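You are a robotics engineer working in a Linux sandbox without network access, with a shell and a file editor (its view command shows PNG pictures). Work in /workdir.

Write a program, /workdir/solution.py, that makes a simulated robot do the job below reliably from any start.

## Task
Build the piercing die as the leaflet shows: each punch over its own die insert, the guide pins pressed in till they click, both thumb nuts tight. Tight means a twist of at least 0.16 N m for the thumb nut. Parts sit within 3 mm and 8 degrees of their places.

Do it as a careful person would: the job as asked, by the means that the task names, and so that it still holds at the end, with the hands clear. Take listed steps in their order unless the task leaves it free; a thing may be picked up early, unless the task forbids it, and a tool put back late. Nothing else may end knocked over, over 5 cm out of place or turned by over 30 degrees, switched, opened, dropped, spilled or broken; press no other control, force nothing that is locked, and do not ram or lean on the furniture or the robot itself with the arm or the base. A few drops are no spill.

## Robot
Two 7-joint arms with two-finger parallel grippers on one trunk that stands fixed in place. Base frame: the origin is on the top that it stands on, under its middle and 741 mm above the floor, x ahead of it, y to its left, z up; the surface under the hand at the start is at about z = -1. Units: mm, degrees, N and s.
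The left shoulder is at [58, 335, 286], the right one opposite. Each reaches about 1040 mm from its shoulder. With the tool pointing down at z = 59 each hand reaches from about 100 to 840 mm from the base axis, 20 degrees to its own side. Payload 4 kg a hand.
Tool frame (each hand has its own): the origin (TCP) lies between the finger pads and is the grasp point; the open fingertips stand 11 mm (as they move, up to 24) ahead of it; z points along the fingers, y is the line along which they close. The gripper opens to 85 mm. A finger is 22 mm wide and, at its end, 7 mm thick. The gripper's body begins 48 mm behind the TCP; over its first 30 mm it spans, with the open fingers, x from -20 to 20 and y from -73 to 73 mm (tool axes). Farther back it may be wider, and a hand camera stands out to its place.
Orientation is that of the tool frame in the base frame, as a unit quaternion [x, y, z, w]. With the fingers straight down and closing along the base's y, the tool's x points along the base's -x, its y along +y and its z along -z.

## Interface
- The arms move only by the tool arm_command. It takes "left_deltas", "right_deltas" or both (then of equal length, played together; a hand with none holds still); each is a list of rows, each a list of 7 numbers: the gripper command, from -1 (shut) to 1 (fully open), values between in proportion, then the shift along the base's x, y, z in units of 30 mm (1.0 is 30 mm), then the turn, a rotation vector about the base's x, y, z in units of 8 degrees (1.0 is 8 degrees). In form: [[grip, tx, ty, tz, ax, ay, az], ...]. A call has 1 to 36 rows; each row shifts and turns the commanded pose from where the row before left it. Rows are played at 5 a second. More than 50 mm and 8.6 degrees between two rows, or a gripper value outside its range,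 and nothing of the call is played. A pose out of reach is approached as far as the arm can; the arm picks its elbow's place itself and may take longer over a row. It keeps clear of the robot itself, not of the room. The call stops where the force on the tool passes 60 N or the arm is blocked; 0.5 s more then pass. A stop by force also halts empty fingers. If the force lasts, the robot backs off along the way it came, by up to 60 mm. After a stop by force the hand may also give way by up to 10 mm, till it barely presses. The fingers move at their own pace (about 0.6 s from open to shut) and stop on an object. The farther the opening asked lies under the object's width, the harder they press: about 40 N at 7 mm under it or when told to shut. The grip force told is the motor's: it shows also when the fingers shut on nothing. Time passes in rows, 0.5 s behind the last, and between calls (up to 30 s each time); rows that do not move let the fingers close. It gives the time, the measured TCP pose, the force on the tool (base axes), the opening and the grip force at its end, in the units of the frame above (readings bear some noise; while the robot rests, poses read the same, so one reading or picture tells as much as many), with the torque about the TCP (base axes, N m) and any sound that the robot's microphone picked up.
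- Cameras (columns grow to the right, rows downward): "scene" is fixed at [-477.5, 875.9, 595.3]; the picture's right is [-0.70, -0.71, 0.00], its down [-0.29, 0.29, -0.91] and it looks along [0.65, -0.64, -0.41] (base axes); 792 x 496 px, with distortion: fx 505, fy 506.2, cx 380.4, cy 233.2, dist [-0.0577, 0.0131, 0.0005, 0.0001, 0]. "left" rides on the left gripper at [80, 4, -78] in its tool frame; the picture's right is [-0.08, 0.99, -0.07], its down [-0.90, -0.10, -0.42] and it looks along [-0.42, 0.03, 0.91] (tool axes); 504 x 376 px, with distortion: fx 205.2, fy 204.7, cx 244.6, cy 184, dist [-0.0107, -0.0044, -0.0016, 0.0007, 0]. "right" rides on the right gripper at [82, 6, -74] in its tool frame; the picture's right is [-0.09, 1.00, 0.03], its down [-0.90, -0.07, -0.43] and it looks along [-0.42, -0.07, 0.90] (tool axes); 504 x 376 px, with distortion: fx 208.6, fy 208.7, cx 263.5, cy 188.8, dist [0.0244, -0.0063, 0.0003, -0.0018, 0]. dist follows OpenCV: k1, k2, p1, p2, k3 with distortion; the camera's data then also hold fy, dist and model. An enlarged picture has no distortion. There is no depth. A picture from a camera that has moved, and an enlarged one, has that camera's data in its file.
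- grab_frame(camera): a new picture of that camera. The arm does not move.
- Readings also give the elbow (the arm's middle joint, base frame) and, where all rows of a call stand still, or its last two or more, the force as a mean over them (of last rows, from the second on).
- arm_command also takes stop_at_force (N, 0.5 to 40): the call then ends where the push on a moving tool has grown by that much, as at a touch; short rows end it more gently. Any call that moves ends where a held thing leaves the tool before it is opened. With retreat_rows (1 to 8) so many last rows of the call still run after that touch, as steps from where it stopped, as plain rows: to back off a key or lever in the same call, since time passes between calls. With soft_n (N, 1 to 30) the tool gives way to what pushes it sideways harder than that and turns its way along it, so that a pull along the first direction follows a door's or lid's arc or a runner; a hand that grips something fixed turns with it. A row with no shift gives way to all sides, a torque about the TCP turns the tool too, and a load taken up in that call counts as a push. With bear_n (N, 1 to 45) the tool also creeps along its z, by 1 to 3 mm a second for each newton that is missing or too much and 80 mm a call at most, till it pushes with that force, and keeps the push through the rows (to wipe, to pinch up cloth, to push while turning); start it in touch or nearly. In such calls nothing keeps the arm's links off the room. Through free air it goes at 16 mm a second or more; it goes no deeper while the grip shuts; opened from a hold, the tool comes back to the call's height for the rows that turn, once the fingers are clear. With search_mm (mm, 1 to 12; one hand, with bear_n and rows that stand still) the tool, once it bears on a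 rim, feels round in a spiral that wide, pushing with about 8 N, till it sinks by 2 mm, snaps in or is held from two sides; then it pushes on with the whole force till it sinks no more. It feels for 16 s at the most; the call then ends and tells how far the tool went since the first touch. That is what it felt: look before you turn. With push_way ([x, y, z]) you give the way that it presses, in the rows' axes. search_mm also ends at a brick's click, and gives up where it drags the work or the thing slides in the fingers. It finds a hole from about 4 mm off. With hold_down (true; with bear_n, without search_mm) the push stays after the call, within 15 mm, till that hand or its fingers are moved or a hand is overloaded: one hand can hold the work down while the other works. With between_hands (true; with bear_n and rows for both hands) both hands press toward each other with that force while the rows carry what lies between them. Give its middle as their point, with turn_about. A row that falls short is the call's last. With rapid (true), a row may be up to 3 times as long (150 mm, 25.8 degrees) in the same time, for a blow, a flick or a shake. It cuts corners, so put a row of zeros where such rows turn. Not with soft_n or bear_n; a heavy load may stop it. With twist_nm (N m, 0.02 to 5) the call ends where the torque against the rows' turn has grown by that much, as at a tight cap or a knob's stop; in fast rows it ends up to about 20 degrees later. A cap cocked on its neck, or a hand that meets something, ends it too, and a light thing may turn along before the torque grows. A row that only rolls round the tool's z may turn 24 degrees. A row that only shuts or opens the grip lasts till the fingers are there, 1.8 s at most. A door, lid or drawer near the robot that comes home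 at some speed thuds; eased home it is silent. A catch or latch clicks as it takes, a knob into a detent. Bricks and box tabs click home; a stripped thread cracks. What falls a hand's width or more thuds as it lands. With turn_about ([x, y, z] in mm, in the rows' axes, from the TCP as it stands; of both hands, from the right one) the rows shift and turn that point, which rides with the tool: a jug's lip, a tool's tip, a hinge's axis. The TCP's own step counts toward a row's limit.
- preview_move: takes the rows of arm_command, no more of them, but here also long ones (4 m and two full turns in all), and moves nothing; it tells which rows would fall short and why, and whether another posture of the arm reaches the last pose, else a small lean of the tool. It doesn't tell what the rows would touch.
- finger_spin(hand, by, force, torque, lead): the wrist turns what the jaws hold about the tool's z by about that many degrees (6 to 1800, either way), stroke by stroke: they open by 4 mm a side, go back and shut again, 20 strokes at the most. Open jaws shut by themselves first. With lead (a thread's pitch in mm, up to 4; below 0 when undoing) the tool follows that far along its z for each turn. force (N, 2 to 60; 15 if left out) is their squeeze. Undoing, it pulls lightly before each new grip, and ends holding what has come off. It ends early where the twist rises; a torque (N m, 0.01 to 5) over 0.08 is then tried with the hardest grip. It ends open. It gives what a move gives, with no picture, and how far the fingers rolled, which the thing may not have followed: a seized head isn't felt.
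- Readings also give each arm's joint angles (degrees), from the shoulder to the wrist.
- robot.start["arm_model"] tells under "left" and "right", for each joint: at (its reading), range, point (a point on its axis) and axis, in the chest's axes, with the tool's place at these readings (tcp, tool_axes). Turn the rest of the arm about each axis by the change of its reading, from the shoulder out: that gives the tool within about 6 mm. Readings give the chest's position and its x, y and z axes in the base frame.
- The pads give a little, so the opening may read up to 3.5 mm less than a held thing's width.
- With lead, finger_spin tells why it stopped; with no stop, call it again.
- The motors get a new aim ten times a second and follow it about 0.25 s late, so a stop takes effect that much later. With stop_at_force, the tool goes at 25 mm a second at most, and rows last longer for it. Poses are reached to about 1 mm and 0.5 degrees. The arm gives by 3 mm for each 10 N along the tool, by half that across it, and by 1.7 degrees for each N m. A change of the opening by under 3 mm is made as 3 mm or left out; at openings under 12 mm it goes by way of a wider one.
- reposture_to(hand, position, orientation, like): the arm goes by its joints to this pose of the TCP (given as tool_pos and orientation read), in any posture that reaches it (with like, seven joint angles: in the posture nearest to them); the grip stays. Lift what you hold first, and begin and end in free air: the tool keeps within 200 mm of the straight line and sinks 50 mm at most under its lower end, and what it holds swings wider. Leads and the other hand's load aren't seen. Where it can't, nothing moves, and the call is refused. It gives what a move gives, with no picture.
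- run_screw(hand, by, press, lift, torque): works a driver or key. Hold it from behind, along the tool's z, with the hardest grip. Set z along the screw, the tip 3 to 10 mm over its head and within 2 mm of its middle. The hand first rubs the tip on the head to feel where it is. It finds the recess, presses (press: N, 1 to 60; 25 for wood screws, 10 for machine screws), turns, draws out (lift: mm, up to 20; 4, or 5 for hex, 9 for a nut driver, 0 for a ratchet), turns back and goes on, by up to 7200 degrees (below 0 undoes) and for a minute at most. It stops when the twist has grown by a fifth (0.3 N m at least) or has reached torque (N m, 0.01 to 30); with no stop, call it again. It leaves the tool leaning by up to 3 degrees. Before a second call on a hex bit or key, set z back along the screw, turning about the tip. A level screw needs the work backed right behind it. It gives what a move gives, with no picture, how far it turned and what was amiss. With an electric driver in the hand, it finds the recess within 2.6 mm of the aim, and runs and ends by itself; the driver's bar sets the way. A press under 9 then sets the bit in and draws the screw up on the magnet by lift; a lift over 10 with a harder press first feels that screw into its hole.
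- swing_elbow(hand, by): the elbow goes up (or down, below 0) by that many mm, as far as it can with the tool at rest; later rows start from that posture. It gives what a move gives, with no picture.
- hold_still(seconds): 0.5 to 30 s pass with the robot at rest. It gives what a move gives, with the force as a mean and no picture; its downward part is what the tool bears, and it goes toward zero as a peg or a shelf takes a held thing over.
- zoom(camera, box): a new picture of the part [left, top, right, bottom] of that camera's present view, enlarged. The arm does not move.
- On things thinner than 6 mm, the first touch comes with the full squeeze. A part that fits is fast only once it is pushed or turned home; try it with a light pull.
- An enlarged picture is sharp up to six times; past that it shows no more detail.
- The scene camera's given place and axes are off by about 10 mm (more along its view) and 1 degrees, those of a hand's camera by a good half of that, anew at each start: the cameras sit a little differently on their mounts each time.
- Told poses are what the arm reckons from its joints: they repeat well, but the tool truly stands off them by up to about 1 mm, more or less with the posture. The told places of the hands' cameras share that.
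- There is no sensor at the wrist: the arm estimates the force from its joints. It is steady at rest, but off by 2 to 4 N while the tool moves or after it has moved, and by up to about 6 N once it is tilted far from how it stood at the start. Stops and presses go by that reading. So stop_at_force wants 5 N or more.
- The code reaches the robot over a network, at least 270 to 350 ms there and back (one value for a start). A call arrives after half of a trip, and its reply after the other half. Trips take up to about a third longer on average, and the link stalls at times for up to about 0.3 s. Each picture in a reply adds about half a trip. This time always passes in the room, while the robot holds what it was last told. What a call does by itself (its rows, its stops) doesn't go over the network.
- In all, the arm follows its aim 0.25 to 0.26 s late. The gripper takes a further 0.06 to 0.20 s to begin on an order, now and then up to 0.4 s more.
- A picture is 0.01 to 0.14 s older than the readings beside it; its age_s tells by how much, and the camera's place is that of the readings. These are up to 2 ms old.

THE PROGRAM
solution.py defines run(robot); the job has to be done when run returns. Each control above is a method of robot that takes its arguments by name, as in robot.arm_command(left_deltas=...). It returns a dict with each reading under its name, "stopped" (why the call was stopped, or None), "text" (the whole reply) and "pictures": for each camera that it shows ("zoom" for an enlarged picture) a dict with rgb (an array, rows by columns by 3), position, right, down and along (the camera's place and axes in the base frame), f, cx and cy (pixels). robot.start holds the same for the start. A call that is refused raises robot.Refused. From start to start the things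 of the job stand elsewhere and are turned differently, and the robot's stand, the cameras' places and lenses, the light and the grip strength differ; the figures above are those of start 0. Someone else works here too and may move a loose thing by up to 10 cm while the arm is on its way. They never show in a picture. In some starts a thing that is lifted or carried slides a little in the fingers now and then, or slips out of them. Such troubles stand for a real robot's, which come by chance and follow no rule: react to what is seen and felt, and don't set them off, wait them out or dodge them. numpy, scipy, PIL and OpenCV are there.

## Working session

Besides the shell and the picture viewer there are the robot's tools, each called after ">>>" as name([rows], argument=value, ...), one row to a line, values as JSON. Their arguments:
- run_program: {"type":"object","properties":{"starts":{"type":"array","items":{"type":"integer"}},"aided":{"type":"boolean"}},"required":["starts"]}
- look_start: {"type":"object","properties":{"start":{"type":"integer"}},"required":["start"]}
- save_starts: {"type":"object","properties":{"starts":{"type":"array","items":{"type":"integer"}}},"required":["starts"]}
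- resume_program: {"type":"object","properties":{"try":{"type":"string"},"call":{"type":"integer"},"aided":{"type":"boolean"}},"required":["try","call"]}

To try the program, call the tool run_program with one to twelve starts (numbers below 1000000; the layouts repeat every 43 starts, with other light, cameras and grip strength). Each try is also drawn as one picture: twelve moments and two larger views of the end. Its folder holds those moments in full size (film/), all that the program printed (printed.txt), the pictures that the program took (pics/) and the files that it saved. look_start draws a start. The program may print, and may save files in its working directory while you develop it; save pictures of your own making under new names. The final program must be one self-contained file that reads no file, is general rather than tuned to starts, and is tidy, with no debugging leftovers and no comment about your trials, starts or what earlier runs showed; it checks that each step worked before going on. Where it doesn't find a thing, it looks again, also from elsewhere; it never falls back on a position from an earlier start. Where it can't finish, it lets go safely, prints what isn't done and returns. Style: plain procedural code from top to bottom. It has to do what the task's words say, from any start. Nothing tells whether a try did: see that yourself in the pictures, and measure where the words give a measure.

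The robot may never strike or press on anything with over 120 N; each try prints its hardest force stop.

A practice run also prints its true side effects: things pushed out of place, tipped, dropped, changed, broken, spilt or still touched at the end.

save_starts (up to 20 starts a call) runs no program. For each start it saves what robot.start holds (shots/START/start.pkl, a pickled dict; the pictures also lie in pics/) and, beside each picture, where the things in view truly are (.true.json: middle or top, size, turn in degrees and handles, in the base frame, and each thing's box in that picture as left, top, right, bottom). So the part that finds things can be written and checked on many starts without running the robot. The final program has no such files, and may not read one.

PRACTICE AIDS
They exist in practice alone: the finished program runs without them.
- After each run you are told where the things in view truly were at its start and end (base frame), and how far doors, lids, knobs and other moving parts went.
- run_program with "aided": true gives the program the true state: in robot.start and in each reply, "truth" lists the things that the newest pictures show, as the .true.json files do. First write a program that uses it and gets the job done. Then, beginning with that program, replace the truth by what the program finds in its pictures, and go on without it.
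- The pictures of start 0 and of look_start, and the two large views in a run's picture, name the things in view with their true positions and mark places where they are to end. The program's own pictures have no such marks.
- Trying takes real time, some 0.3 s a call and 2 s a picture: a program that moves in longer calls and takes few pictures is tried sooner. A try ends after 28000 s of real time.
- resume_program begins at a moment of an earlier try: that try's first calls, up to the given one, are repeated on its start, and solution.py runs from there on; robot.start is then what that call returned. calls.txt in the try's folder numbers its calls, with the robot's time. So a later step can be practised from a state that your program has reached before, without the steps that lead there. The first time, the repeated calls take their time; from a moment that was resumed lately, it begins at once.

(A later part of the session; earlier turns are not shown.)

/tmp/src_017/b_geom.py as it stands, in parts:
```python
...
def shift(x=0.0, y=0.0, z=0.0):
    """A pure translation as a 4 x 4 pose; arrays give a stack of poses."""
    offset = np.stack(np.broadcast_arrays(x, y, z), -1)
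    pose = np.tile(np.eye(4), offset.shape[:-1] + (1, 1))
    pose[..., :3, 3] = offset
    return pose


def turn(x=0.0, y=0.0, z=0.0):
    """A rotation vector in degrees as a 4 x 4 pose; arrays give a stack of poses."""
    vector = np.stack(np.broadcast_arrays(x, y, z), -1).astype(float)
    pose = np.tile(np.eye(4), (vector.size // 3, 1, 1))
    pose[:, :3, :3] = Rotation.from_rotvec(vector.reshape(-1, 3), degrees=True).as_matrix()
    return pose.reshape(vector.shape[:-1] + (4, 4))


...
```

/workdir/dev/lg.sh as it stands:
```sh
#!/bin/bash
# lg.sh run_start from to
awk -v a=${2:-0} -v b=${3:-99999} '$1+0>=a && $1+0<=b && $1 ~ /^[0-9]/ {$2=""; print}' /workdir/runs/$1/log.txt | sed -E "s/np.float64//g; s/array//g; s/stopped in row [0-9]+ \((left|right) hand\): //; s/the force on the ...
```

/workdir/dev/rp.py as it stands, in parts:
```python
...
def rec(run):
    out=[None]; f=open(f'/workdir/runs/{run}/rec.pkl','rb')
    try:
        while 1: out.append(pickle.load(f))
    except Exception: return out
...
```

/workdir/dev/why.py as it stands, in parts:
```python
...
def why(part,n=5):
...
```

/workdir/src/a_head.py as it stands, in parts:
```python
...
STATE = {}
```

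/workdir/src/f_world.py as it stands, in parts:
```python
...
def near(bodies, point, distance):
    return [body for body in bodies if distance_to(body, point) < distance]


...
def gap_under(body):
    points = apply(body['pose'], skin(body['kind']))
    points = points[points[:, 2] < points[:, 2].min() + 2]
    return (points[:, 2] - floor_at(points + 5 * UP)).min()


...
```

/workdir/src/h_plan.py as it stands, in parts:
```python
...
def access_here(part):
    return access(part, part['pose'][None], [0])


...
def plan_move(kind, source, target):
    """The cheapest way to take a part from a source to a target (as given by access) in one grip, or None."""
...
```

```bash
cd /workdir; for s in 1 3 9 18; do grep -h "TORQUE\|spin \|seen_in_place (thumb" runs/018_start$s/log.txt | cut -c1-230; done; W=210 dev/lg.sh 018_start0 340 | grep -v "shoe v\|bear_n\|check_grip\|locate_shoe" | head -70
```

```text
 805 1547.4    spin left 1 -> (the twist at the wrist rose to the torque asked for 2132.0)  
 807 1547.4    seen_in_place (thumb nut (-78 0 86.3) 89) 10 -> <thumb nut [-78.0 0.0 88.2 t0.8 h0.0] m0.52/178> TRUE  
 880 1889.5    spin left 1 -> (the twist at the wrist rose to the torque asked for 2342.0)  
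 882 1889.5    seen_in_place (thumb nut (78 0 86.3) 89) 10 -> <thumb nut [77.9 0.1 86.1 t1.0 h0.0] m0.47/178> TRUE  
 916 1946.0 TORQUE m0 -0.09 0.3:0.13 1.2:0.09 1.6:0.08 2.7:0.04 3.3:0.07 4.2:0.07 4.7:0.06 5.7:0.04 8.1:0.09 10.9:0.19 13.6:0.43 16.9:0.39 19.5:0.49
 955 1997.3 TORQUE m0 -0.12 0.7:0.07 1.3:0.15 1.7:0.20 2.5:0.24 3.2:0.32 3.7:0.31 4.3:0.30 5.2:0.13 7.8:0.54 10.8:0.49 14.0:0.32 16.9:0.18 20.0:0.20 23.0:0.23 26.2:0.36 29.4:0.34
 825 1588.0    spin right 1 -> (the twist at the wrist rose to the torque asked for 2151.0)  
 827 1588.0    seen_in_place (thumb nut (-78 0 86.3) 89) 10 -> <thumb nut [-78.0 0.0 86.9 t0.3 h-0.0] m0.47/177> TRUE  
 875 1848.4    spin right 1 -> (the twist at the wrist rose to the torque asked for 2151.0)  
 877 1848.4    seen_in_place (thumb nut (78 0 86.3) 89) 10 -> <thumb nut [78.0 0.1 88.5 t0.9 h0.0] m0.52/175> TRUE  
 913 1906.8 TORQUE m0 -0.15 0.7:0.18 1.3:0.32 1.8:0.27 2.4:0.26 3.4:0.27 4.0:0.30 4.5:0.25 5.3:0.16 8.5:0.07 11.7:0.08 14.9:-0.11 17.8:0.07 20.1:0.31 23.0:0.47
 952 1958.3 TORQUE m0 -0.04 0.2:0.20 0.7:0.24 1.6:0.15 2.3:0.15 2.6:0.35 3.3:0.35 3.9:0.41 4.5:0.47 7.7:0.56 10.7:0.48 13.8:0.38 17.1:0.39 19.9:0.28 23.2:0.11 26.4:0.00 29.2:0.13
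 786 1536.8    spin left 1 -> (the twist at the wrist rose to the torque asked for 2143.0)  
 788 1536.8    seen_in_place (thumb nut (-78 0 86.3) 89) 10 -> <thumb nut [-78.0 -0.0 87.3 t0.3 h0.0] m0.51/177> TRUE  
 876 1879.1    spin left 1 -> (the twist at the wrist rose to the torque asked for 2396.0)  
 878 1879.1    seen_in_place (thumb nut (78 0 86.3) 89) 10 -> <thumb nut [78.0 -0.0 88.5 t0.1 h-0.0] m0.46/177> TRUE  
 906 1928.0 TORQUE m0 -0.25 0.7:-0.08 1.3:-0.13 1.9:-0.18 2.5:-0.06 3.3:0.07 3.8:0.13 4.5:0.21 5.0:0.37 7.9:0.33 11.0:0.47
 945 1981.8 TORQUE m0 0.02 0.4:0.36 0.8:0.34 1.7:0.33 2.4:0.35 2.9:0.29 3.6:0.25 4.6:0.16 4.9:0.15 8.1:0.13 11.2:0.12 14.2:-0.04 17.5:-0.14 20.6:-0.25 23.7:-0.46 26.6:-0.30 29.3:-0.15
 986 1980.6    spin left 1 -> (the twist at the wrist rose to the torque asked for 2143.0)  
 988 1980.6    seen_in_place (thumb nut (-78 0 86.3) 89) 10 -> <thumb nut [-78.0 0.0 87.3 t0.4 h-0.0] m0.49/177> TRUE  
1041 2115.7    spin right 1 -> (the grip shut on nothing 190.0)  
1128 2462.7    spin right 1 -> (the twist at the wrist rose to the torque asked for 2132.0)  
1130 2462.7    seen_in_place (thumb nut (78 0 86.3) 89) 10 -> <thumb nut [78.0 -0.0 88.5 t1.0 h0.0] m0.55/177> TRUE  
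1170 2530.6 TORQUE m0 -0.01 0.1:0.26 0.8:0.36 1.7:0.33 2.5:0.30 3.0:0.23 3.9:0.33 4.4:0.28 5.2:0.23 8.1:0.14 11.6:0.11 14.5:0.01 17.6:0.04 20.8:-0.04 23.5:0.13 26.0:0.31 28.7:0.43
1209 2584.7 TORQUE m0 -0.18 0.3:0.11 0.6:0.14 1.2:0.24 1.9:0.31 2.8:0.35 3.3:0.37 4.2:0.39 4.6:0.51 7.3:0.73 10.2:0.67 13.5:0.59 16.5:0.49 19.5:0.42 22.7:0.42 25.9:0.28 29.0:0.22
357 find_parts (v335 v343 v351) (guide pin) (299.1 253.6) (659.1 693.6) -> () missing []
357 < seek -> None cpu4
357 > set_aside <guide pin [467.4 479.4 16.2 t90.0 h8.5] m0.57/447> fn
357 access_to_spot <guide pin [467.4 479.4 16.2 t90.0 h8.5] m0.57/447> fn inf -> None cpu15
357 < set_aside -> False cpu15
357 > shove <guide pin [467.4 479.4 16.2 t90.0 h8.5] m0.57/447>
357 plan_shove <guide pin [467.4 479.4 16.2 t90.0 h8.5] m0.57/447> -> (left [449.7 458.8 36.4 t180.0 h150.0] [17.5 30.3 0. ])
361 . arm {saf8} [449.8 458.8 35.7] F [-0.1 3.3 -0.1] w 0.0
362 . arm {saf8} [461.8 479.4 37.0] F [1.5 1.9 1.3] w 0.0 TOUCH
363 . arm {saf8} [467.3 488.4 36.4] F [1.2 -0.3 0.8] w 0.0
365 < shove -> True cpu1
365 > seek
390 find_parts (v368 v376 v384) (guide pin) (304.9 289.7) (664.9 729.7) -> () missing []
390 < seek -> None cpu2
390 > set_aside <guide pin [548.7 459.3 5.7 t90.0 h149.8] m0.63/315> fn
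390 access_to_spot <guide pin [548.7 459.3 5.7 t90.0 h149.8] m0.63/315> fn inf -> fn cpu13
395 recheck (v395) -> True <guide pin [553.3 459.3 6.9 t89.6 h68.9] m0.79/127>
397 . arm {saf8} [559.7 473.5 27.4] F [1.2 2.2 2.3] w 26.5
398 recheck (v395 v398) -> True <guide pin [552.2 457.3 5.7 t90.0 h-22.3] m0.78/240>
401 < pick_up -> <plan left c28.8 w14 gap12 grip[0.7 -0.0 26.5 t128.0 h-0.0] target[400.0 180.0 6.2 t90.0 h-160.3]>
401 > put_down left ([400.0 180.0 6.2 t90.0 h-160.3] [553.3 459.3 6.9 t89.6 h66.4])
410 . arm {saf6} [393.4 164.3 27.4] F [0.7 -0.3 6.2] w 13.5
412 < put_down -> None
412 < set_aside -> True cpu14
412 > fit_part <guide pin [399.6 179.7 6.1 t90.3 h43.2] m0.94/57> (guide pin (-39 -42 3) 0) fn
417 recheck (v417) -> True <guide pin [397.8 180.3 5.7 t90.0 h-22.2] m0.76/150>
419 . arm {saf8} [389.9 161.4 23.4] F [1.4 -0.2 1.7] w 25.7
420 recheck (v417 v420) -> True <guide pin [397.7 180.1 5.7 t90.0 h-22.2] m0.78/297>
423 < pick_up -> <plan left c19.1 w14 gap12 grip[-2.0 -0.0 27.8 t142.0 h-0.0] target[284.7 325.5 29.1 h-77.1]>
424 REFUSED reposture_to it found no way there; nothing moved
434 . arm {saf9} [289.3 308.3 51.9] F [2.3 -1.7 7.3] w 14.0
437 . arm {saf9} [289.0 308.1 50.5] F [0.1 -0.7 4.7] w 14.0
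441 seen_in_place (guide pin (-39 -42 3) 0) 5.9 -> <guide pin [-39.0 -42.0 9.1 t1.1 h-0.0] m0.87/127> TRUE [0. 0. 6.] t1
441 > press <guide pin [-39.0 -42.0 9.1 t1.1 h-0.0] m0.87/127> (10 16 22 28)
450 . arm {saf7} [285.5 325.9 66.4] F [-2.3 -2.2 2.7] w 0.0
458 seen_in_place (guide pin (-39 -42 3) 0) 5.9 -> <guide pin [-39.0 -42.0 3.6 t0.5 h-0.0] m0.81/118> TRUE [0. 0. 0.] t0
458 < fit_part -> True cpu1
458 > do_step (guide pin (39 -42 3) 0)
458 > set_aside <guide pin [427.2 622.2 16.2 t90.0 h-73.1] m0.62/426> fn
458 access_to_spot <guide pin [427.2 622.2 16.2 t90.0 h-73.1] m0.62/426> fn inf -> fn cpu4
465 recheck (v465) -> True <guide pin [426.0 624.3 16.2 t90.0 h97.7] m0.66/159>
467 . arm {saf8} [418.9 623.3 35.4] F [-0.2 0.9 2.3] w 26.5
468 recheck (v465 v468) -> True <guide pin [427.1 624.3 18.0 t90.7 h-174.4] m0.70/318>
471 < pick_up -> <plan left c29.0 w14 gap12 grip[7.3 -0.0 20.0 t90.0 h-0.0] target[240.0 40.0 6.2 t90.0 h173.6]>
471 > put_down left ([240.0 40.0 6.2 t90.0 h173.6] [426.0 624.3 16.2 t90.0 h96.3])
474 . arm {} [246.5 43.0 64.9] F [-0.3 1.9 0.1] w 0.0 the held thing left the tool
474 travel left [246.2 42.6 65.9 t179.3 h-157.5] -> False
476 < put_down -> None
476 < set_aside -> True cpu5
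476 > seek
501 find_parts (v478 v486 v495) (guide pin) (60.3 -179.5) (420.3 260.5) -> ([273.3 63.5 6.7] [273.3 63.5 6.7]) missing ['guide pin']
526 find_parts (v504 v512 v520) (guide pin) (247.1 404.3) (607.1 844.3) -> () missing ['guide pin']
623 find_parts (v528 v536 v544 v552) (guide pin) (20 -451.6) (680 928.4) -> () missing []
623 < seek -> None cpu9
623 > set_aside <guide pin [273.3 63.8 11.7 t180.0 h179.9] m0.71/625> fn
623 access_to_spot <guide pin [273.3 63.8 11.7 t180.0 h179.9] m0.71/625> fn inf -> fn cpu14
627 recheck (v627) -> True <guide pin [273.0 63.1 11.7 t180.0 h179.9] m0.68/159>
629 . arm {saf8} [272.8 62.9 26.1] F [-1.7 0.1 0.8] w 25.9
630 recheck (v627 v630) -> True <guide pin [273.0 63.0 11.7 t180.0 h-120.2] m0.73/318>
633 < pick_up -> <plan right c51.1 w14 gap12 grip[-0.0 -0.0 14.7 h180.0] target[400.0 180.0 12.2 t180.0 h-120.0]>
633 > put_down right ([400.0 180.0 12.2 t180.0 h-120.0] [273.0 63.1 11.7 t180.0 h-120.1])
640 . arm {saf6} [400.3 179.9 26.5] F [-2.4 0.1 2.6] w 13.5
642 < put_down -> None
642 < set_aside -> True cpu15
642 > set_aside <guide pin [399.9 180.2 12.1 t180.0 h-119.9] m0.78/100> fn
642 access_to_spot <guide pin [399.9 180.2 12.1 t180.0 h-119.9] m0.78/100> fn inf -> fn cpu14
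644 recheck (v644) -> True <guide pin [400.5 180.7 11.7 t180.0 h-119.9] m0.76/159>
646 . arm {saf8} [400.4 180.9 26.2] F [-2.3 -0.9 -2.6] w 26.5
647 recheck (v644 v647) -> True <guide pin [400.4 180.6 11.7 t180.0 h-119.9] m0.79/318>
650 < pick_up -> <plan right c49.7 w14 gap12 grip[-0.0 -0.0 14.7 h180.0] target[400.0 180.0 12.2 t180.0 h-120.0]>
```

```bash
cd /workdir && n=$(grep "> do_step (collar" runs/018_start7/log.txt | tail -1 | awk '{print $1}'); W=210 dev/lg.sh 018_start7 $n | grep -v "shoe v\|bear_n\|check_grip\|locate_shoe" | head -50; grep -m3 find_parts runs/018_start7/log.txt | cut -c1-250
```

```text
666 seen_in_place (collar (-78 0 65.2) 89) 1.6 -> <collar [-78.0 0.1 65.8 t0.3 h0.0] m0.85/184> TRUE [-0. 1. -0.] t0
666 < fit_part -> True
666 > do_step (collar (78 0 65.2) 89)
666 > set_aside <collar [90.0 -7.6 -0.2 t1.2 h0.1] m0.78/670> fn
666 access_to_spot <collar [90.0 -7.6 -0.2 t1.2 h0.1] m0.78/670> fn inf -> None cpu11
666 < set_aside -> False cpu11
666 > shove <collar [90.0 -7.6 -0.2 t1.2 h0.1] m0.78/670>
666 plan_shove <collar [90.0 -7.6 -0.2 t1.2 h0.1] m0.78/670> -> (left [121.1 -25.5 23.1 t155.0 h150.0] [-30.3 17.5 0. ]) cpu4
671 . arm {saf8} [121.2 -26.0 22.7] F [-3.3 1.0 -1.1] w 0.0
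672 . arm {saf8} [91.2 -7.1 22.9] F [-3.9 1.2 -1.9] w 0.0
674 < shove -> True cpu4
674 > seek
701 find_parts (v677 v685 v695) (collar) (-30 -210.1) (239.7 229.9) -> ([69. 14.9 3.2] [69. 14.9 3.2]) missing ['collar']
800 find_parts (v705 v713 v721 v729) (collar) (20 -577.5) (680 802.5) -> () missing []
800 < seek -> None cpu8
800 > set_aside <collar [64.6 7.8 1.3 h-0.0] m0.78/477> fn
800 access_to_spot <collar [64.6 7.8 1.3 h-0.0] m0.78/477> fn inf -> None cpu11
800 < set_aside -> False cpu11
800 > shove <collar [64.6 7.8 1.3 h-0.0] m0.78/477>
800 plan_shove <collar [64.6 7.8 1.3 h-0.0] m0.78/477> -> (None None None)
800 < shove -> False
800 > seek
827 find_parts (v803 v811 v821) (collar) (-30 -212.2) (244.6 227.8) -> ([66. 15.8 3.2] [66. 15.8 3.2] [78. 6.8 15.2] [78. 6.8 15.2]) missing ['collar']
926 find_parts (v831 v839 v847 v855) (collar) (20 -577.4) (680 802.6) -> () missing []
926 < seek -> None cpu8
926 > set_aside <collar [64.6 7.7 1.3 h-0.1] m0.78/480> fn
926 access_to_spot <collar [64.6 7.7 1.3 h-0.1] m0.78/480> fn inf -> None cpu10
926 < set_aside -> False cpu10
926 > shove <collar [64.6 7.7 1.3 h-0.1] m0.78/480>
926 plan_shove <collar [64.6 7.7 1.3 h-0.1] m0.78/480> -> (None None None)
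926 < shove -> False
926 > seek
953 find_parts (v929 v937 v947) (collar) (-30 -212.3) (244.6 227.7) -> ([69. 15.7 3.2] [69. 15.7 3.2]) missing ['collar']
1052 find_parts (v957 v965 v973 v981) (collar) (20 -577.4) (680 802.6) -> () missing []
1052 < seek -> None cpu8
1052 > set_aside <collar [64.7 7.6 1.3 h-0.1] m0.78/480> fn
1052 access_to_spot <collar [64.7 7.6 1.3 h-0.1] m0.78/480> fn inf -> None cpu11
1052 < set_aside -> False cpu11
1052 > shove <collar [64.7 7.6 1.3 h-0.1] m0.78/480>
1052 plan_shove <collar [64.7 7.6 1.3 h-0.1] m0.78/480> -> (None None None)
1052 < shove -> False
1052 > seek
1079 find_parts (v1055 v1063 v1073) (collar) (-30 -212.4) (244.7 227.6) -> ([72. 18.6 15.2] [72. 18.6 15.2]) missing ['collar']
1178 find_parts (v1083 v1091 v1099 v1107) (collar) (20 -577.5) (680 802.5) -> () missing []
1178 < seek -> None cpu7
1178 > set_aside <collar [64.7 7.8 1.3 h-0.2] m0.79/478> fn
1178 access_to_spot <collar [64.7 7.8 1.3 h-0.2] m0.79/478> fn inf -> None cpu10
1178 < set_aside -> False cpu10
1178 > shove <collar [64.7 7.8 1.3 h-0.2] m0.79/478>
1178 plan_shove <collar [64.7 7.8 1.3 h-0.2] m0.79/478> -> (None None None)
 145  193.1  find_parts (v36 v44 v52 v60) (small insert square insert large insert guide pin) (20 -577.7) (680 802.3) -> () missing []
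 294  441.2   find_parts (v272 v280 v288) (guide pin) (260.8 182.6) (620.8 622.6) -> () missing []
 701 1222.2   find_parts (v677 v685 v695) (collar) (-30 -210.1) (239.7 229.9) -> ([69.  14.9  3.2] [69.  14.9  3.2]) missing ['collar']
```

```bash
cd /workdir/dev && cat why.py; for s in 1 3 9 18; do echo == $s; python3 - <<E
exec(open('/workdir/dev/rp.py').read())
R=rec('018_start$s'); last={}
first=min(n for n in range(1,len(R)) if R[n][0]=='finger_spin')
for n in range(first,len(R)):
    c,r=R[n]
    if c=='finger_spin' and r['stopped']: print(n,'spin',r['fingers rolled'],end=' | ')
    for t in (r or {}).get('truth') or []:
        if 'nut' in t['name'] and t['centre'][2]>90:
            k=tuple(np.round(np.array(t['centre'][:2])/30)); v=(t['centre'][2],t['yaw'])
            if last.get(k)!=v: last[k]=v; print(n,int(k[0]),int(k[1]),v,end='; ')
print()
E
done
```

```text
from t10 import *
def why(part,n=5):
    kind=part['kind']; poses=alike(kind,part['pose'][None]).reshape(-1,4,4); obs=near(scene(part),place_of(part),150); R=[]
    for (c,w,gap,g),h in product(grips(kind),HANDS):
        T=poses@g; T=T[(T[:,2,2]<-.45)&(abs(T[:,2,1])<.2)]
        if not len(T) or gap>5: continue
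        T=T[np.isfinite(strain(h,T)+strain(h,shift(z=90)@T))]
        if not len(T): continue
        H=hand_hull(w,gap); P=apply(T,H[:,:3]); P=np.concatenate([P,P+HOVER*UP],1); m=np.tile(H[:,3],2)
        D=np.array([P[...,2]-STATE['table']-m]+[distance_to(b,P)-m for b in obs]); bad=np.maximum(0,-D).sum((0,2)); i=bad.argmin(); k,j=np.unravel_index(D[:,i].argmin(),D[:,i].shape)
        R.append((round(bad[i],1),h,round(c,1),w,round(angle_between(T[i,:3,2],-UP)),(['table']+[b['kind'] for b in obs])[k],tuple(H[j%len(H),:3].round()),j//len(H)))
    for r in sorted(R)[:n]: print(*r)
if __name__=='__main__':
  for s,X in ((0,(461,505,17)),(7,(90,-7,2))):
    STATE.update(pickle.load(open(f'world{s}.pkl','rb'))); p=near(STATE['loose'],np.array(X),3)[0]; print(p['pose'],STATE['table'],[(b['kind'],distance_to(b,apply(p['pose'],skin(p['kind']))[:]).min().round(1)) for b in near(scene(p),place_of(p),30)]); why(p)
    if s==0: print(np.linalg.inv(STATE['fixtures'][0]['pose'])@p['pose'])
== 1
805 spin 322.0 | 880 spin 502.0 | 
== 3
825 spin 361.0 | 875 spin 501.0 | 
== 9
786 spin 193.0 | 876 spin 476.0 | 
== 18
986 spin 193.0 | 1041 spin 190.0 | 1128 spin 332.0 | 
```

```bash
cd /workdir/dev && python3 - <<E
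exec(open('/workdir/dev/rp.py').read())
R=rec('018_start9')
for n in (784,785,786):
    print([l for l in R[n][1]['text'].split('\n') if not l.startswith(('right','chest','left_el','left_j','left_or'))])
for n in range(786,len(R)):
    c,r=R[n]
    if r and r.get('truth') and n in (787,788,878,890,900): print(n,c,len(r['truth']),[t for t in r['truth'] if 'nut' in t['name']])
E
cat > /tmp/a.py <<'E'
from why import *
n,S=pickle.load(open('/workdir/runs/018_start0/snap03.pkl','rb')); STATE.update(S)
p=near(STATE['loose'],np.array([461,504,16.]),3)[0]; p['pose']=shift(467.4,479.4,16.2)@turn(z=8.5)@turn(y=90)
for q in (p['pose'],p['pose']@turn(x=180),shift(467.4,479.4,16.2)@turn(z=98.5)@turn(y=90)):
    p['pose']=q; why(p,3); h=access_here(p); print(plan_move('guide pin',h,h) is not None)
n,S=pickle.load(open('/workdir/runs/018_start7/snap15.pkl','rb')); STATE.update(S)
p=near(STATE['loose'],np.array([90,-7,0.]),3)[0]; print(gap_under(p)); why(p,3); p['pose']=shift(z=-gap_under(p))@p['pose']; why(p,3)
E
cp /tmp/a.py a_tmp.py; python3 a_tmp.py
```

```text
['t: 1428.2', 'left_tool_pos: [298.8, 57.4, 123.5]', 'left_ft_force: [-2.1, 0.5, 2.1]', 'left_mean force: [-2.13, 0.44, 1.95]', 'left_ft_torque: [-0.12, -0.34, 0.03]', 'left_gripper_width: 43.5', 'left_gripper_force: 0.1', 'fingers rolled: 1030.0', 'strokes: 6']
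['t: 1500.6', 'left_tool_pos: [299.1, 57.2, 121.6]', 'left_ft_force: [-1.5, -0.9, 0.6]', 'left_mean force: [-1.51, -0.9, 0.49]', 'left_ft_torque: [0.15, -0.34, 0.12]', 'left_gripper_width: 43.5', 'left_gripper_force: 0.1', 'fingers rolled: 920.0', 'strokes: 6']
['t: 1536.8', 'left_tool_pos: [299.2, 57.9, 121.2]', 'left_ft_force: [0.5, 0.1, -0.3]', 'left_mean force: [0.48, 0.09, -0.37]', 'left_ft_torque: [-0.04, -0.04, 0.1]', 'left_gripper_width: 43.5', 'left_gripper_force: 0.1', 'fingers rolled: 193.0', 'strokes: 4', 'stopped: the twist at the wrist rose to the torque asked for']
787 zoom 16 []
788 zoom 16 []
878 zoom 16 []
890 hold_still 16 []
900 hold_still 16 []
0.0 left 8.2 26 15 parts board (np.float64(-11.0), np.float64(-13.0), np.float64(24.0)) 0
0.0 left 8.2 26 15 parts board (np.float64(11.0), np.float64(13.0), np.float64(24.0)) 0
0.0 left 8.8 26 30 parts board (np.float64(-11.0), np.float64(16.0), np.float64(10.0)) 0
True
0.0 left 4.6 14 0 leaflet (np.float64(77.0), np.float64(45.0), np.float64(-130.0)) 0
0.0 left 5.2 14 0 leaflet (np.float64(77.0), np.float64(45.0), np.float64(-130.0)) 0
0.0 left 8.2 26 0 parts board (np.float64(-11.0), np.float64(-13.0), np.float64(24.0)) 0
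True
0.0 left 7.3 26 0 leaflet (np.float64(77.0), np.float64(45.0), np.float64(-130.0)) 0
0.8 left 6.7 26 0 leaflet (np.float64(77.0), np.float64(45.0), np.float64(-130.0)) 0
1.8 left 6.9 14 25 parts board (np.float64(-11.0), np.float64(16.0), np.float64(16.0)) 0
False
-1.7929058307809305
7.3 left 8.7 23.0 39 post (np.float64(-20.0), np.float64(14.0), np.float64(-15.0)) 1
7.3 left 8.7 23.0 39 post (np.float64(20.0), np.float64(-14.0), np.float64(-15.0)) 1
7.3 right 8.7 23.0 39 post (np.float64(-20.0), np.float64(14.0), np.float64(-15.0)) 1
1.2 left 8.7 23.0 39 post (np.float64(-20.0), np.float64(14.0), np.float64(-15.0)) 1
1.2 left 8.7 23.0 39 post (np.float64(20.0), np.float64(-14.0), np.float64(-15.0)) 1
1.2 right 8.7 23.0 39 post (np.float64(-20.0), np.float64(14.0), np.float64(-15.0)) 1
```

```bash
cd /workdir && W=200 dev/lg.sh 018_start18 1018 1126 | grep -v "locate_shoe" | head -24; for s in 1 3 9 18; do W=150 dev/lg.sh 018_start$s | grep -A3 "> screw_on" | grep -v "^--" | cut -c1-110 | grep -v "> screw"| awk '{printf "%s | ", $0} /fin/{print ""}' | grep arm; done; for s in 1 3 9 18 7; do echo == $s; W=170 dev/lg.sh 018_start$s 146 1130| grep -i "travel.*False\|None TRUE\|REFUSED\|> seek\|> set_aside\|blocked\|limit\|left the tool\|recheck.*False\|line_up -> False" | head -12; done
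```

```text
1023 recheck (v1023) -> True <thumb nut [420.8 -22.1 8.0 h60.0] m0.60/178>
1025 . arm {saf8} [420.7 -22.6 27.7] F [0.1 -0.1 0.9] w 41.7
1026 recheck (v1023 v1026) -> True <thumb nut [420.7 -21.9 7.2 t0.6 h-60.0] m0.61/355>
1029 < pick_up -> <plan right c3.3 w29 gap12 grip[0.0 -0.0 19.4 t180.0 h-0.0] target[168.1 107.0 105.6 h70.8]>
1033 check_grip right -> True <thumb nut [0.3 0.1 20.5 t179.6 h-0.0] m0.50/121>
1034 shoe v1034 True <shoe [241.6 80.6 19.1 h160.6] m0.83/748>
1036 check_grip right -> True <thumb nut [-0.0 0.3 20.4 t179.7 h0.0] m0.48/123>
1037 shoe v1037 True <shoe [241.6 80.3 19.2 h160.6] m0.88/668>
1038 > screw_on right (thumb nut (78 0 86.3) 89)
1039 . arm {saf6} [167.6 106.1 138.6] F [0.7 0.2 0.3] w 28.7 TOUCH
1040 . arm {saf6} [167.6 106.2 138.6] F [0.7 0.1 0.1] w 28.7 TOUCH
1041 . fin {'by': 1800 'torque': 0.25} [167.0 105.9 136.7] F [1.1 -1.2 0.9] w 0.0 heard: thud fingers rolled: 190.0 strokes: 2 stopped: the grip shut on nothing
1041 spin right 1 -> (the grip shut on nothing 190.0)
1041 < screw_on -> False
1041 > put_down right ([420.8 -22.1 8.0 h-60.0])
1043 < put_down -> None
1043 < fit_part -> False
1043 > seek
1068 find_parts (v1046 v1054 v1062) (thumb nut) (-12.7 -114.2) (347.3 325.8) -> () missing []
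1068 < seek -> None cpu2
1068 > set_aside <thumb nut [19.8 134.9 3.8 h-84.2] m0.63/364> fn
1068 access_to_spot <thumb nut [19.8 134.9 3.8 h-84.2] m0.63/364> fn inf -> fn cpu7
1073 recheck (v1073) -> True <thumb nut [19.8 134.9 7.6 t2.2 h-84.2] m0.57/175>
1079 recheck (v1079) -> True <thumb nut [19.4 135.2 3.8 h-84.2] m0.57/178>
801 . arm {saf6} [288.6 -173.8 134.0] F [-1.3 -0.5 1.2] w 28.4 TOUCH | 802 . arm {saf6} [288.6 -173.8 134.0] F [-1.2 -0.4 1.3] w 28.4 TOUCH | 803 . fin {'by': 1800 'torque': 0.25} [287.6 -171.5 129.1] F [-0.7 -0.9 2.9] w 43.5 fingers rolled: 910.0 stro | 
876 . arm {saf6} [265.9 -18.5 135.6] F [0.5 0.9 0.4] w 28.7 TOUCH | 877 . arm {saf6} [265.9 -18.5 135.5] F [0.0 0.9 0.3] w 28.7 TOUCH | 878 . fin {'by': 1800 'torque': 0.25} [264.2 -16.3 130.3] F [-0.1 -1.6 -1.4] w 43.5 fingers rolled: 950.0 stro | 
821 . arm {saf6} [345.9 -68.2 131.4] F [0.5 0.3 0.4] w 28.4 TOUCH | 822 . arm {saf6} [345.9 -68.2 131.4] F [0.6 0.3 0.4] w 28.4 TOUCH | 823 . fin {'by': 1800 'torque': 0.25} [345.8 -68.0 128.4] F [0.1 0.2 1.1] w 42.9 fingers rolled: 890.0 strokes | 
871 . arm {saf6} [191.5 -41.1 134.5] F [-0.9 1.2 1.3] w 28.4 TOUCH | 872 . arm {saf6} [191.5 -41.1 134.5] F [-0.8 1.1 1.2] w 28.4 TOUCH | 873 . fin {'by': 1800 'torque': 0.25} [191.7 -40.6 132.1] F [-0.1 0.8 0.5] w 42.9 fingers rolled: 930.0 stroke | 
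782 . arm {saf6} [299.3 58.2 126.2] F [-0.8 0.8 2.0] w 29.2 TOUCH | 783 . arm {saf6} [299.4 58.2 126.2] F [-0.2 0.5 1.6] w 29.2 TOUCH | 784 . fin {'by': 1800 'torque': 0.25} [298.8 57.4 123.5] F [-2.1 0.5 2.1] w 43.5 fingers rolled: 1030.0 stroke | 
872 . arm {saf6} [455.0 58.6 126.7] F [0.0 -0.5 1.6] w 28.9 TOUCH | 873 . arm {saf6} [455.1 58.6 126.6] F [1.3 0.9 1.6] w 28.9 TOUCH | 874 . fin {'by': 1800 'torque': 0.25} [454.2 57.2 124.6] F [-1.9 -1.2 -0.5] w 43.5 fingers rolled: 1020.0 stro | 
982 . arm {saf6} [316.0 56.2 138.7] F [-0.1 0.7 1.9] w 29.9 TOUCH | 983 . arm {saf6} [315.9 56.2 138.7] F [0.0 0.6 1.9] w 29.9 TOUCH | 984 . fin {'by': 1800 'torque': 0.25} [315.7 54.5 135.5] F [0.1 0.9 2.1] w 44.9 fingers rolled: 1030.0 strokes | 
1039 . arm {saf6} [167.6 106.1 138.6] F [0.7 0.2 0.3] w 28.7 TOUCH | 1040 . arm {saf6} [167.6 106.2 138.6] F [0.7 0.1 0.1] w 28.7 TOUCH | 1041 . fin {'by': 1800 'torque': 0.25} [167.0 105.9 136.7] F [1.1 -1.2 0.9] w 0.0 heard: thud fingers rolled:  | 
1124 . arm {saf6} [167.6 106.9 138.1] F [-0.5 -0.7 0.4] w 28.4 TOUCH | 1125 . arm {saf6} [167.6 106.9 138.1] F [-0.3 -0.7 0.4] w 28.4 TOUCH | 1126 . fin {'by': 1800 'torque': 0.25} [167.3 106.6 134.8] F [-0.2 -1.5 -0.3] w 43.5 fingers rolled: 910.0 str | 
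== 1
271 > set_aside <guide pin [392.3 176.6 13.6 t92.3 h-79.0] m0.66/472> fn
304 REFUSED reposture_to it found no way there; nothing moved
481 seen_in_place (stripper plate (0 0 20) 89) 1.2 -> None TRUE [37. -0. -1.] t3
481 > seek
758 > set_aside <thumb nut [186.9 -431.0 2.8 t0.9 h0.1] m0.76/703> fn
809 > set_aside <thumb nut [212.7 -501.0 2.9 t0.9 h-0.6] m0.74/655> fn
== 3
156 REFUSED reposture_to it found no way there; nothing moved
158 travel left [150.1 298.1 70.3 t142.0 h29.7] -> False
158 > set_aside <small insert [140.9 292.8 3.6 h-0.3] m0.85/171> fn 29.7
365 . arm {} [306.3 370.8 66.7] F [2.6 -4.1 1.2] w 0.0 the held thing left the tool
367 > seek
437 > set_aside <guide pin [343.2 438.7 10.5 t90.0 h-25.5] m0.72/639> fn 34.7
829 > set_aside <thumb nut [142.8 -429.0 -0.4 h-179.5] m0.68/652> fn
== 9
150 recheck (v150) -> False <small insert [326.3 364.3 11.9 h-0.2] m0.78/699>
150 > seek
298 . rep {} [479.8 205.8 143.4] F [-0.1 -0.8 -0.4] w 0.0 heard: thud stopped (left hand): the held thing left the tool
298 travel left [338.0 -5.7 66.4 t128.0 h-89.8] -> False
298 < line_up -> False
300 > seek
324 > set_aside <guide pin [444.0 154.4 -2.7 t90.0 h8.5] m0.75/465> fn
740 > set_aside <thumb nut [181.0 -280.9 8.6 h0.1] m0.84/724> fn 42.9
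790 > set_aside <thumb nut [154.1 -364.5 8.6 h-0.2] m0.78/372> fn
824 . arm {} [220.2 -78.1 144.0] F [-1.2 -0.2 0.3] w 0.0 the held thing left the tool
824 travel left [455.2 58.7 152.7 t179.9 h60.2] -> False
824 < line_up -> False
== 18
276 . arm {} [315.2 106.4 54.3] F [0.9 1.5 2.0] w 0.0 the held thing left the tool
276 travel right [315.5 106.2 54.8 t126.9 h-4.6] -> False
276 < line_up -> False
278 > seek
304 > set_aside <guide pin [271.0 115.3 26.1 t90.0 h-93.9] m0.74/477> fn
370 > set_aside <guide pin [350.5 528.2 15.5 t90.0 h-33.0] m0.74/610> fn 50.7
438 > set_aside <spacer [194.2 253.3 8.8 t90.0 h-43.5] m0.59/574> fn
498 recheck (v498) -> False <spacer [88.7 420.6 4.8 h0.2] m0.71/415>
498 > seek
534 REFUSED reposture_to it found no way there; nothing moved
626 . rep {} [443.4 449.3 178.6] F [-1.8 0.6 2.0] w 0.0 heard: thud stopped (left hand): the held thing left the tool
626 travel left [170.8 103.4 169.9 t166.6 h-49.1] -> False
== 7
255 > set_aside <guide pin [448.0 606.2 13.0 t90.0 h-39.5] m0.83/394> fn
268 . rep {} [441.1 394.6 136.7] F [-0.3 -0.3 -0.7] w 0.0 heard: thud stopped (left hand): the held thing left the tool
268 travel left [403.1 312.6 62.4 t179.8 h112.5] -> False
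270 > seek
305 REFUSED reposture_to it found no way there; nothing moved
338 > set_aside <guide pin [241.7 658.9 12.9 t90.0 h7.9] m0.79/484> fn
666 > set_aside <collar [90.0 -7.6 -0.2 t1.2 h0.1] m0.78/670> fn
674 > seek
800 > set_aside <collar [64.6 7.8 1.3 h-0.0] m0.78/477> fn
800 > seek
926 > set_aside <collar [64.6 7.7 1.3 h-0.1] m0.78/480> fn
926 > seek
```

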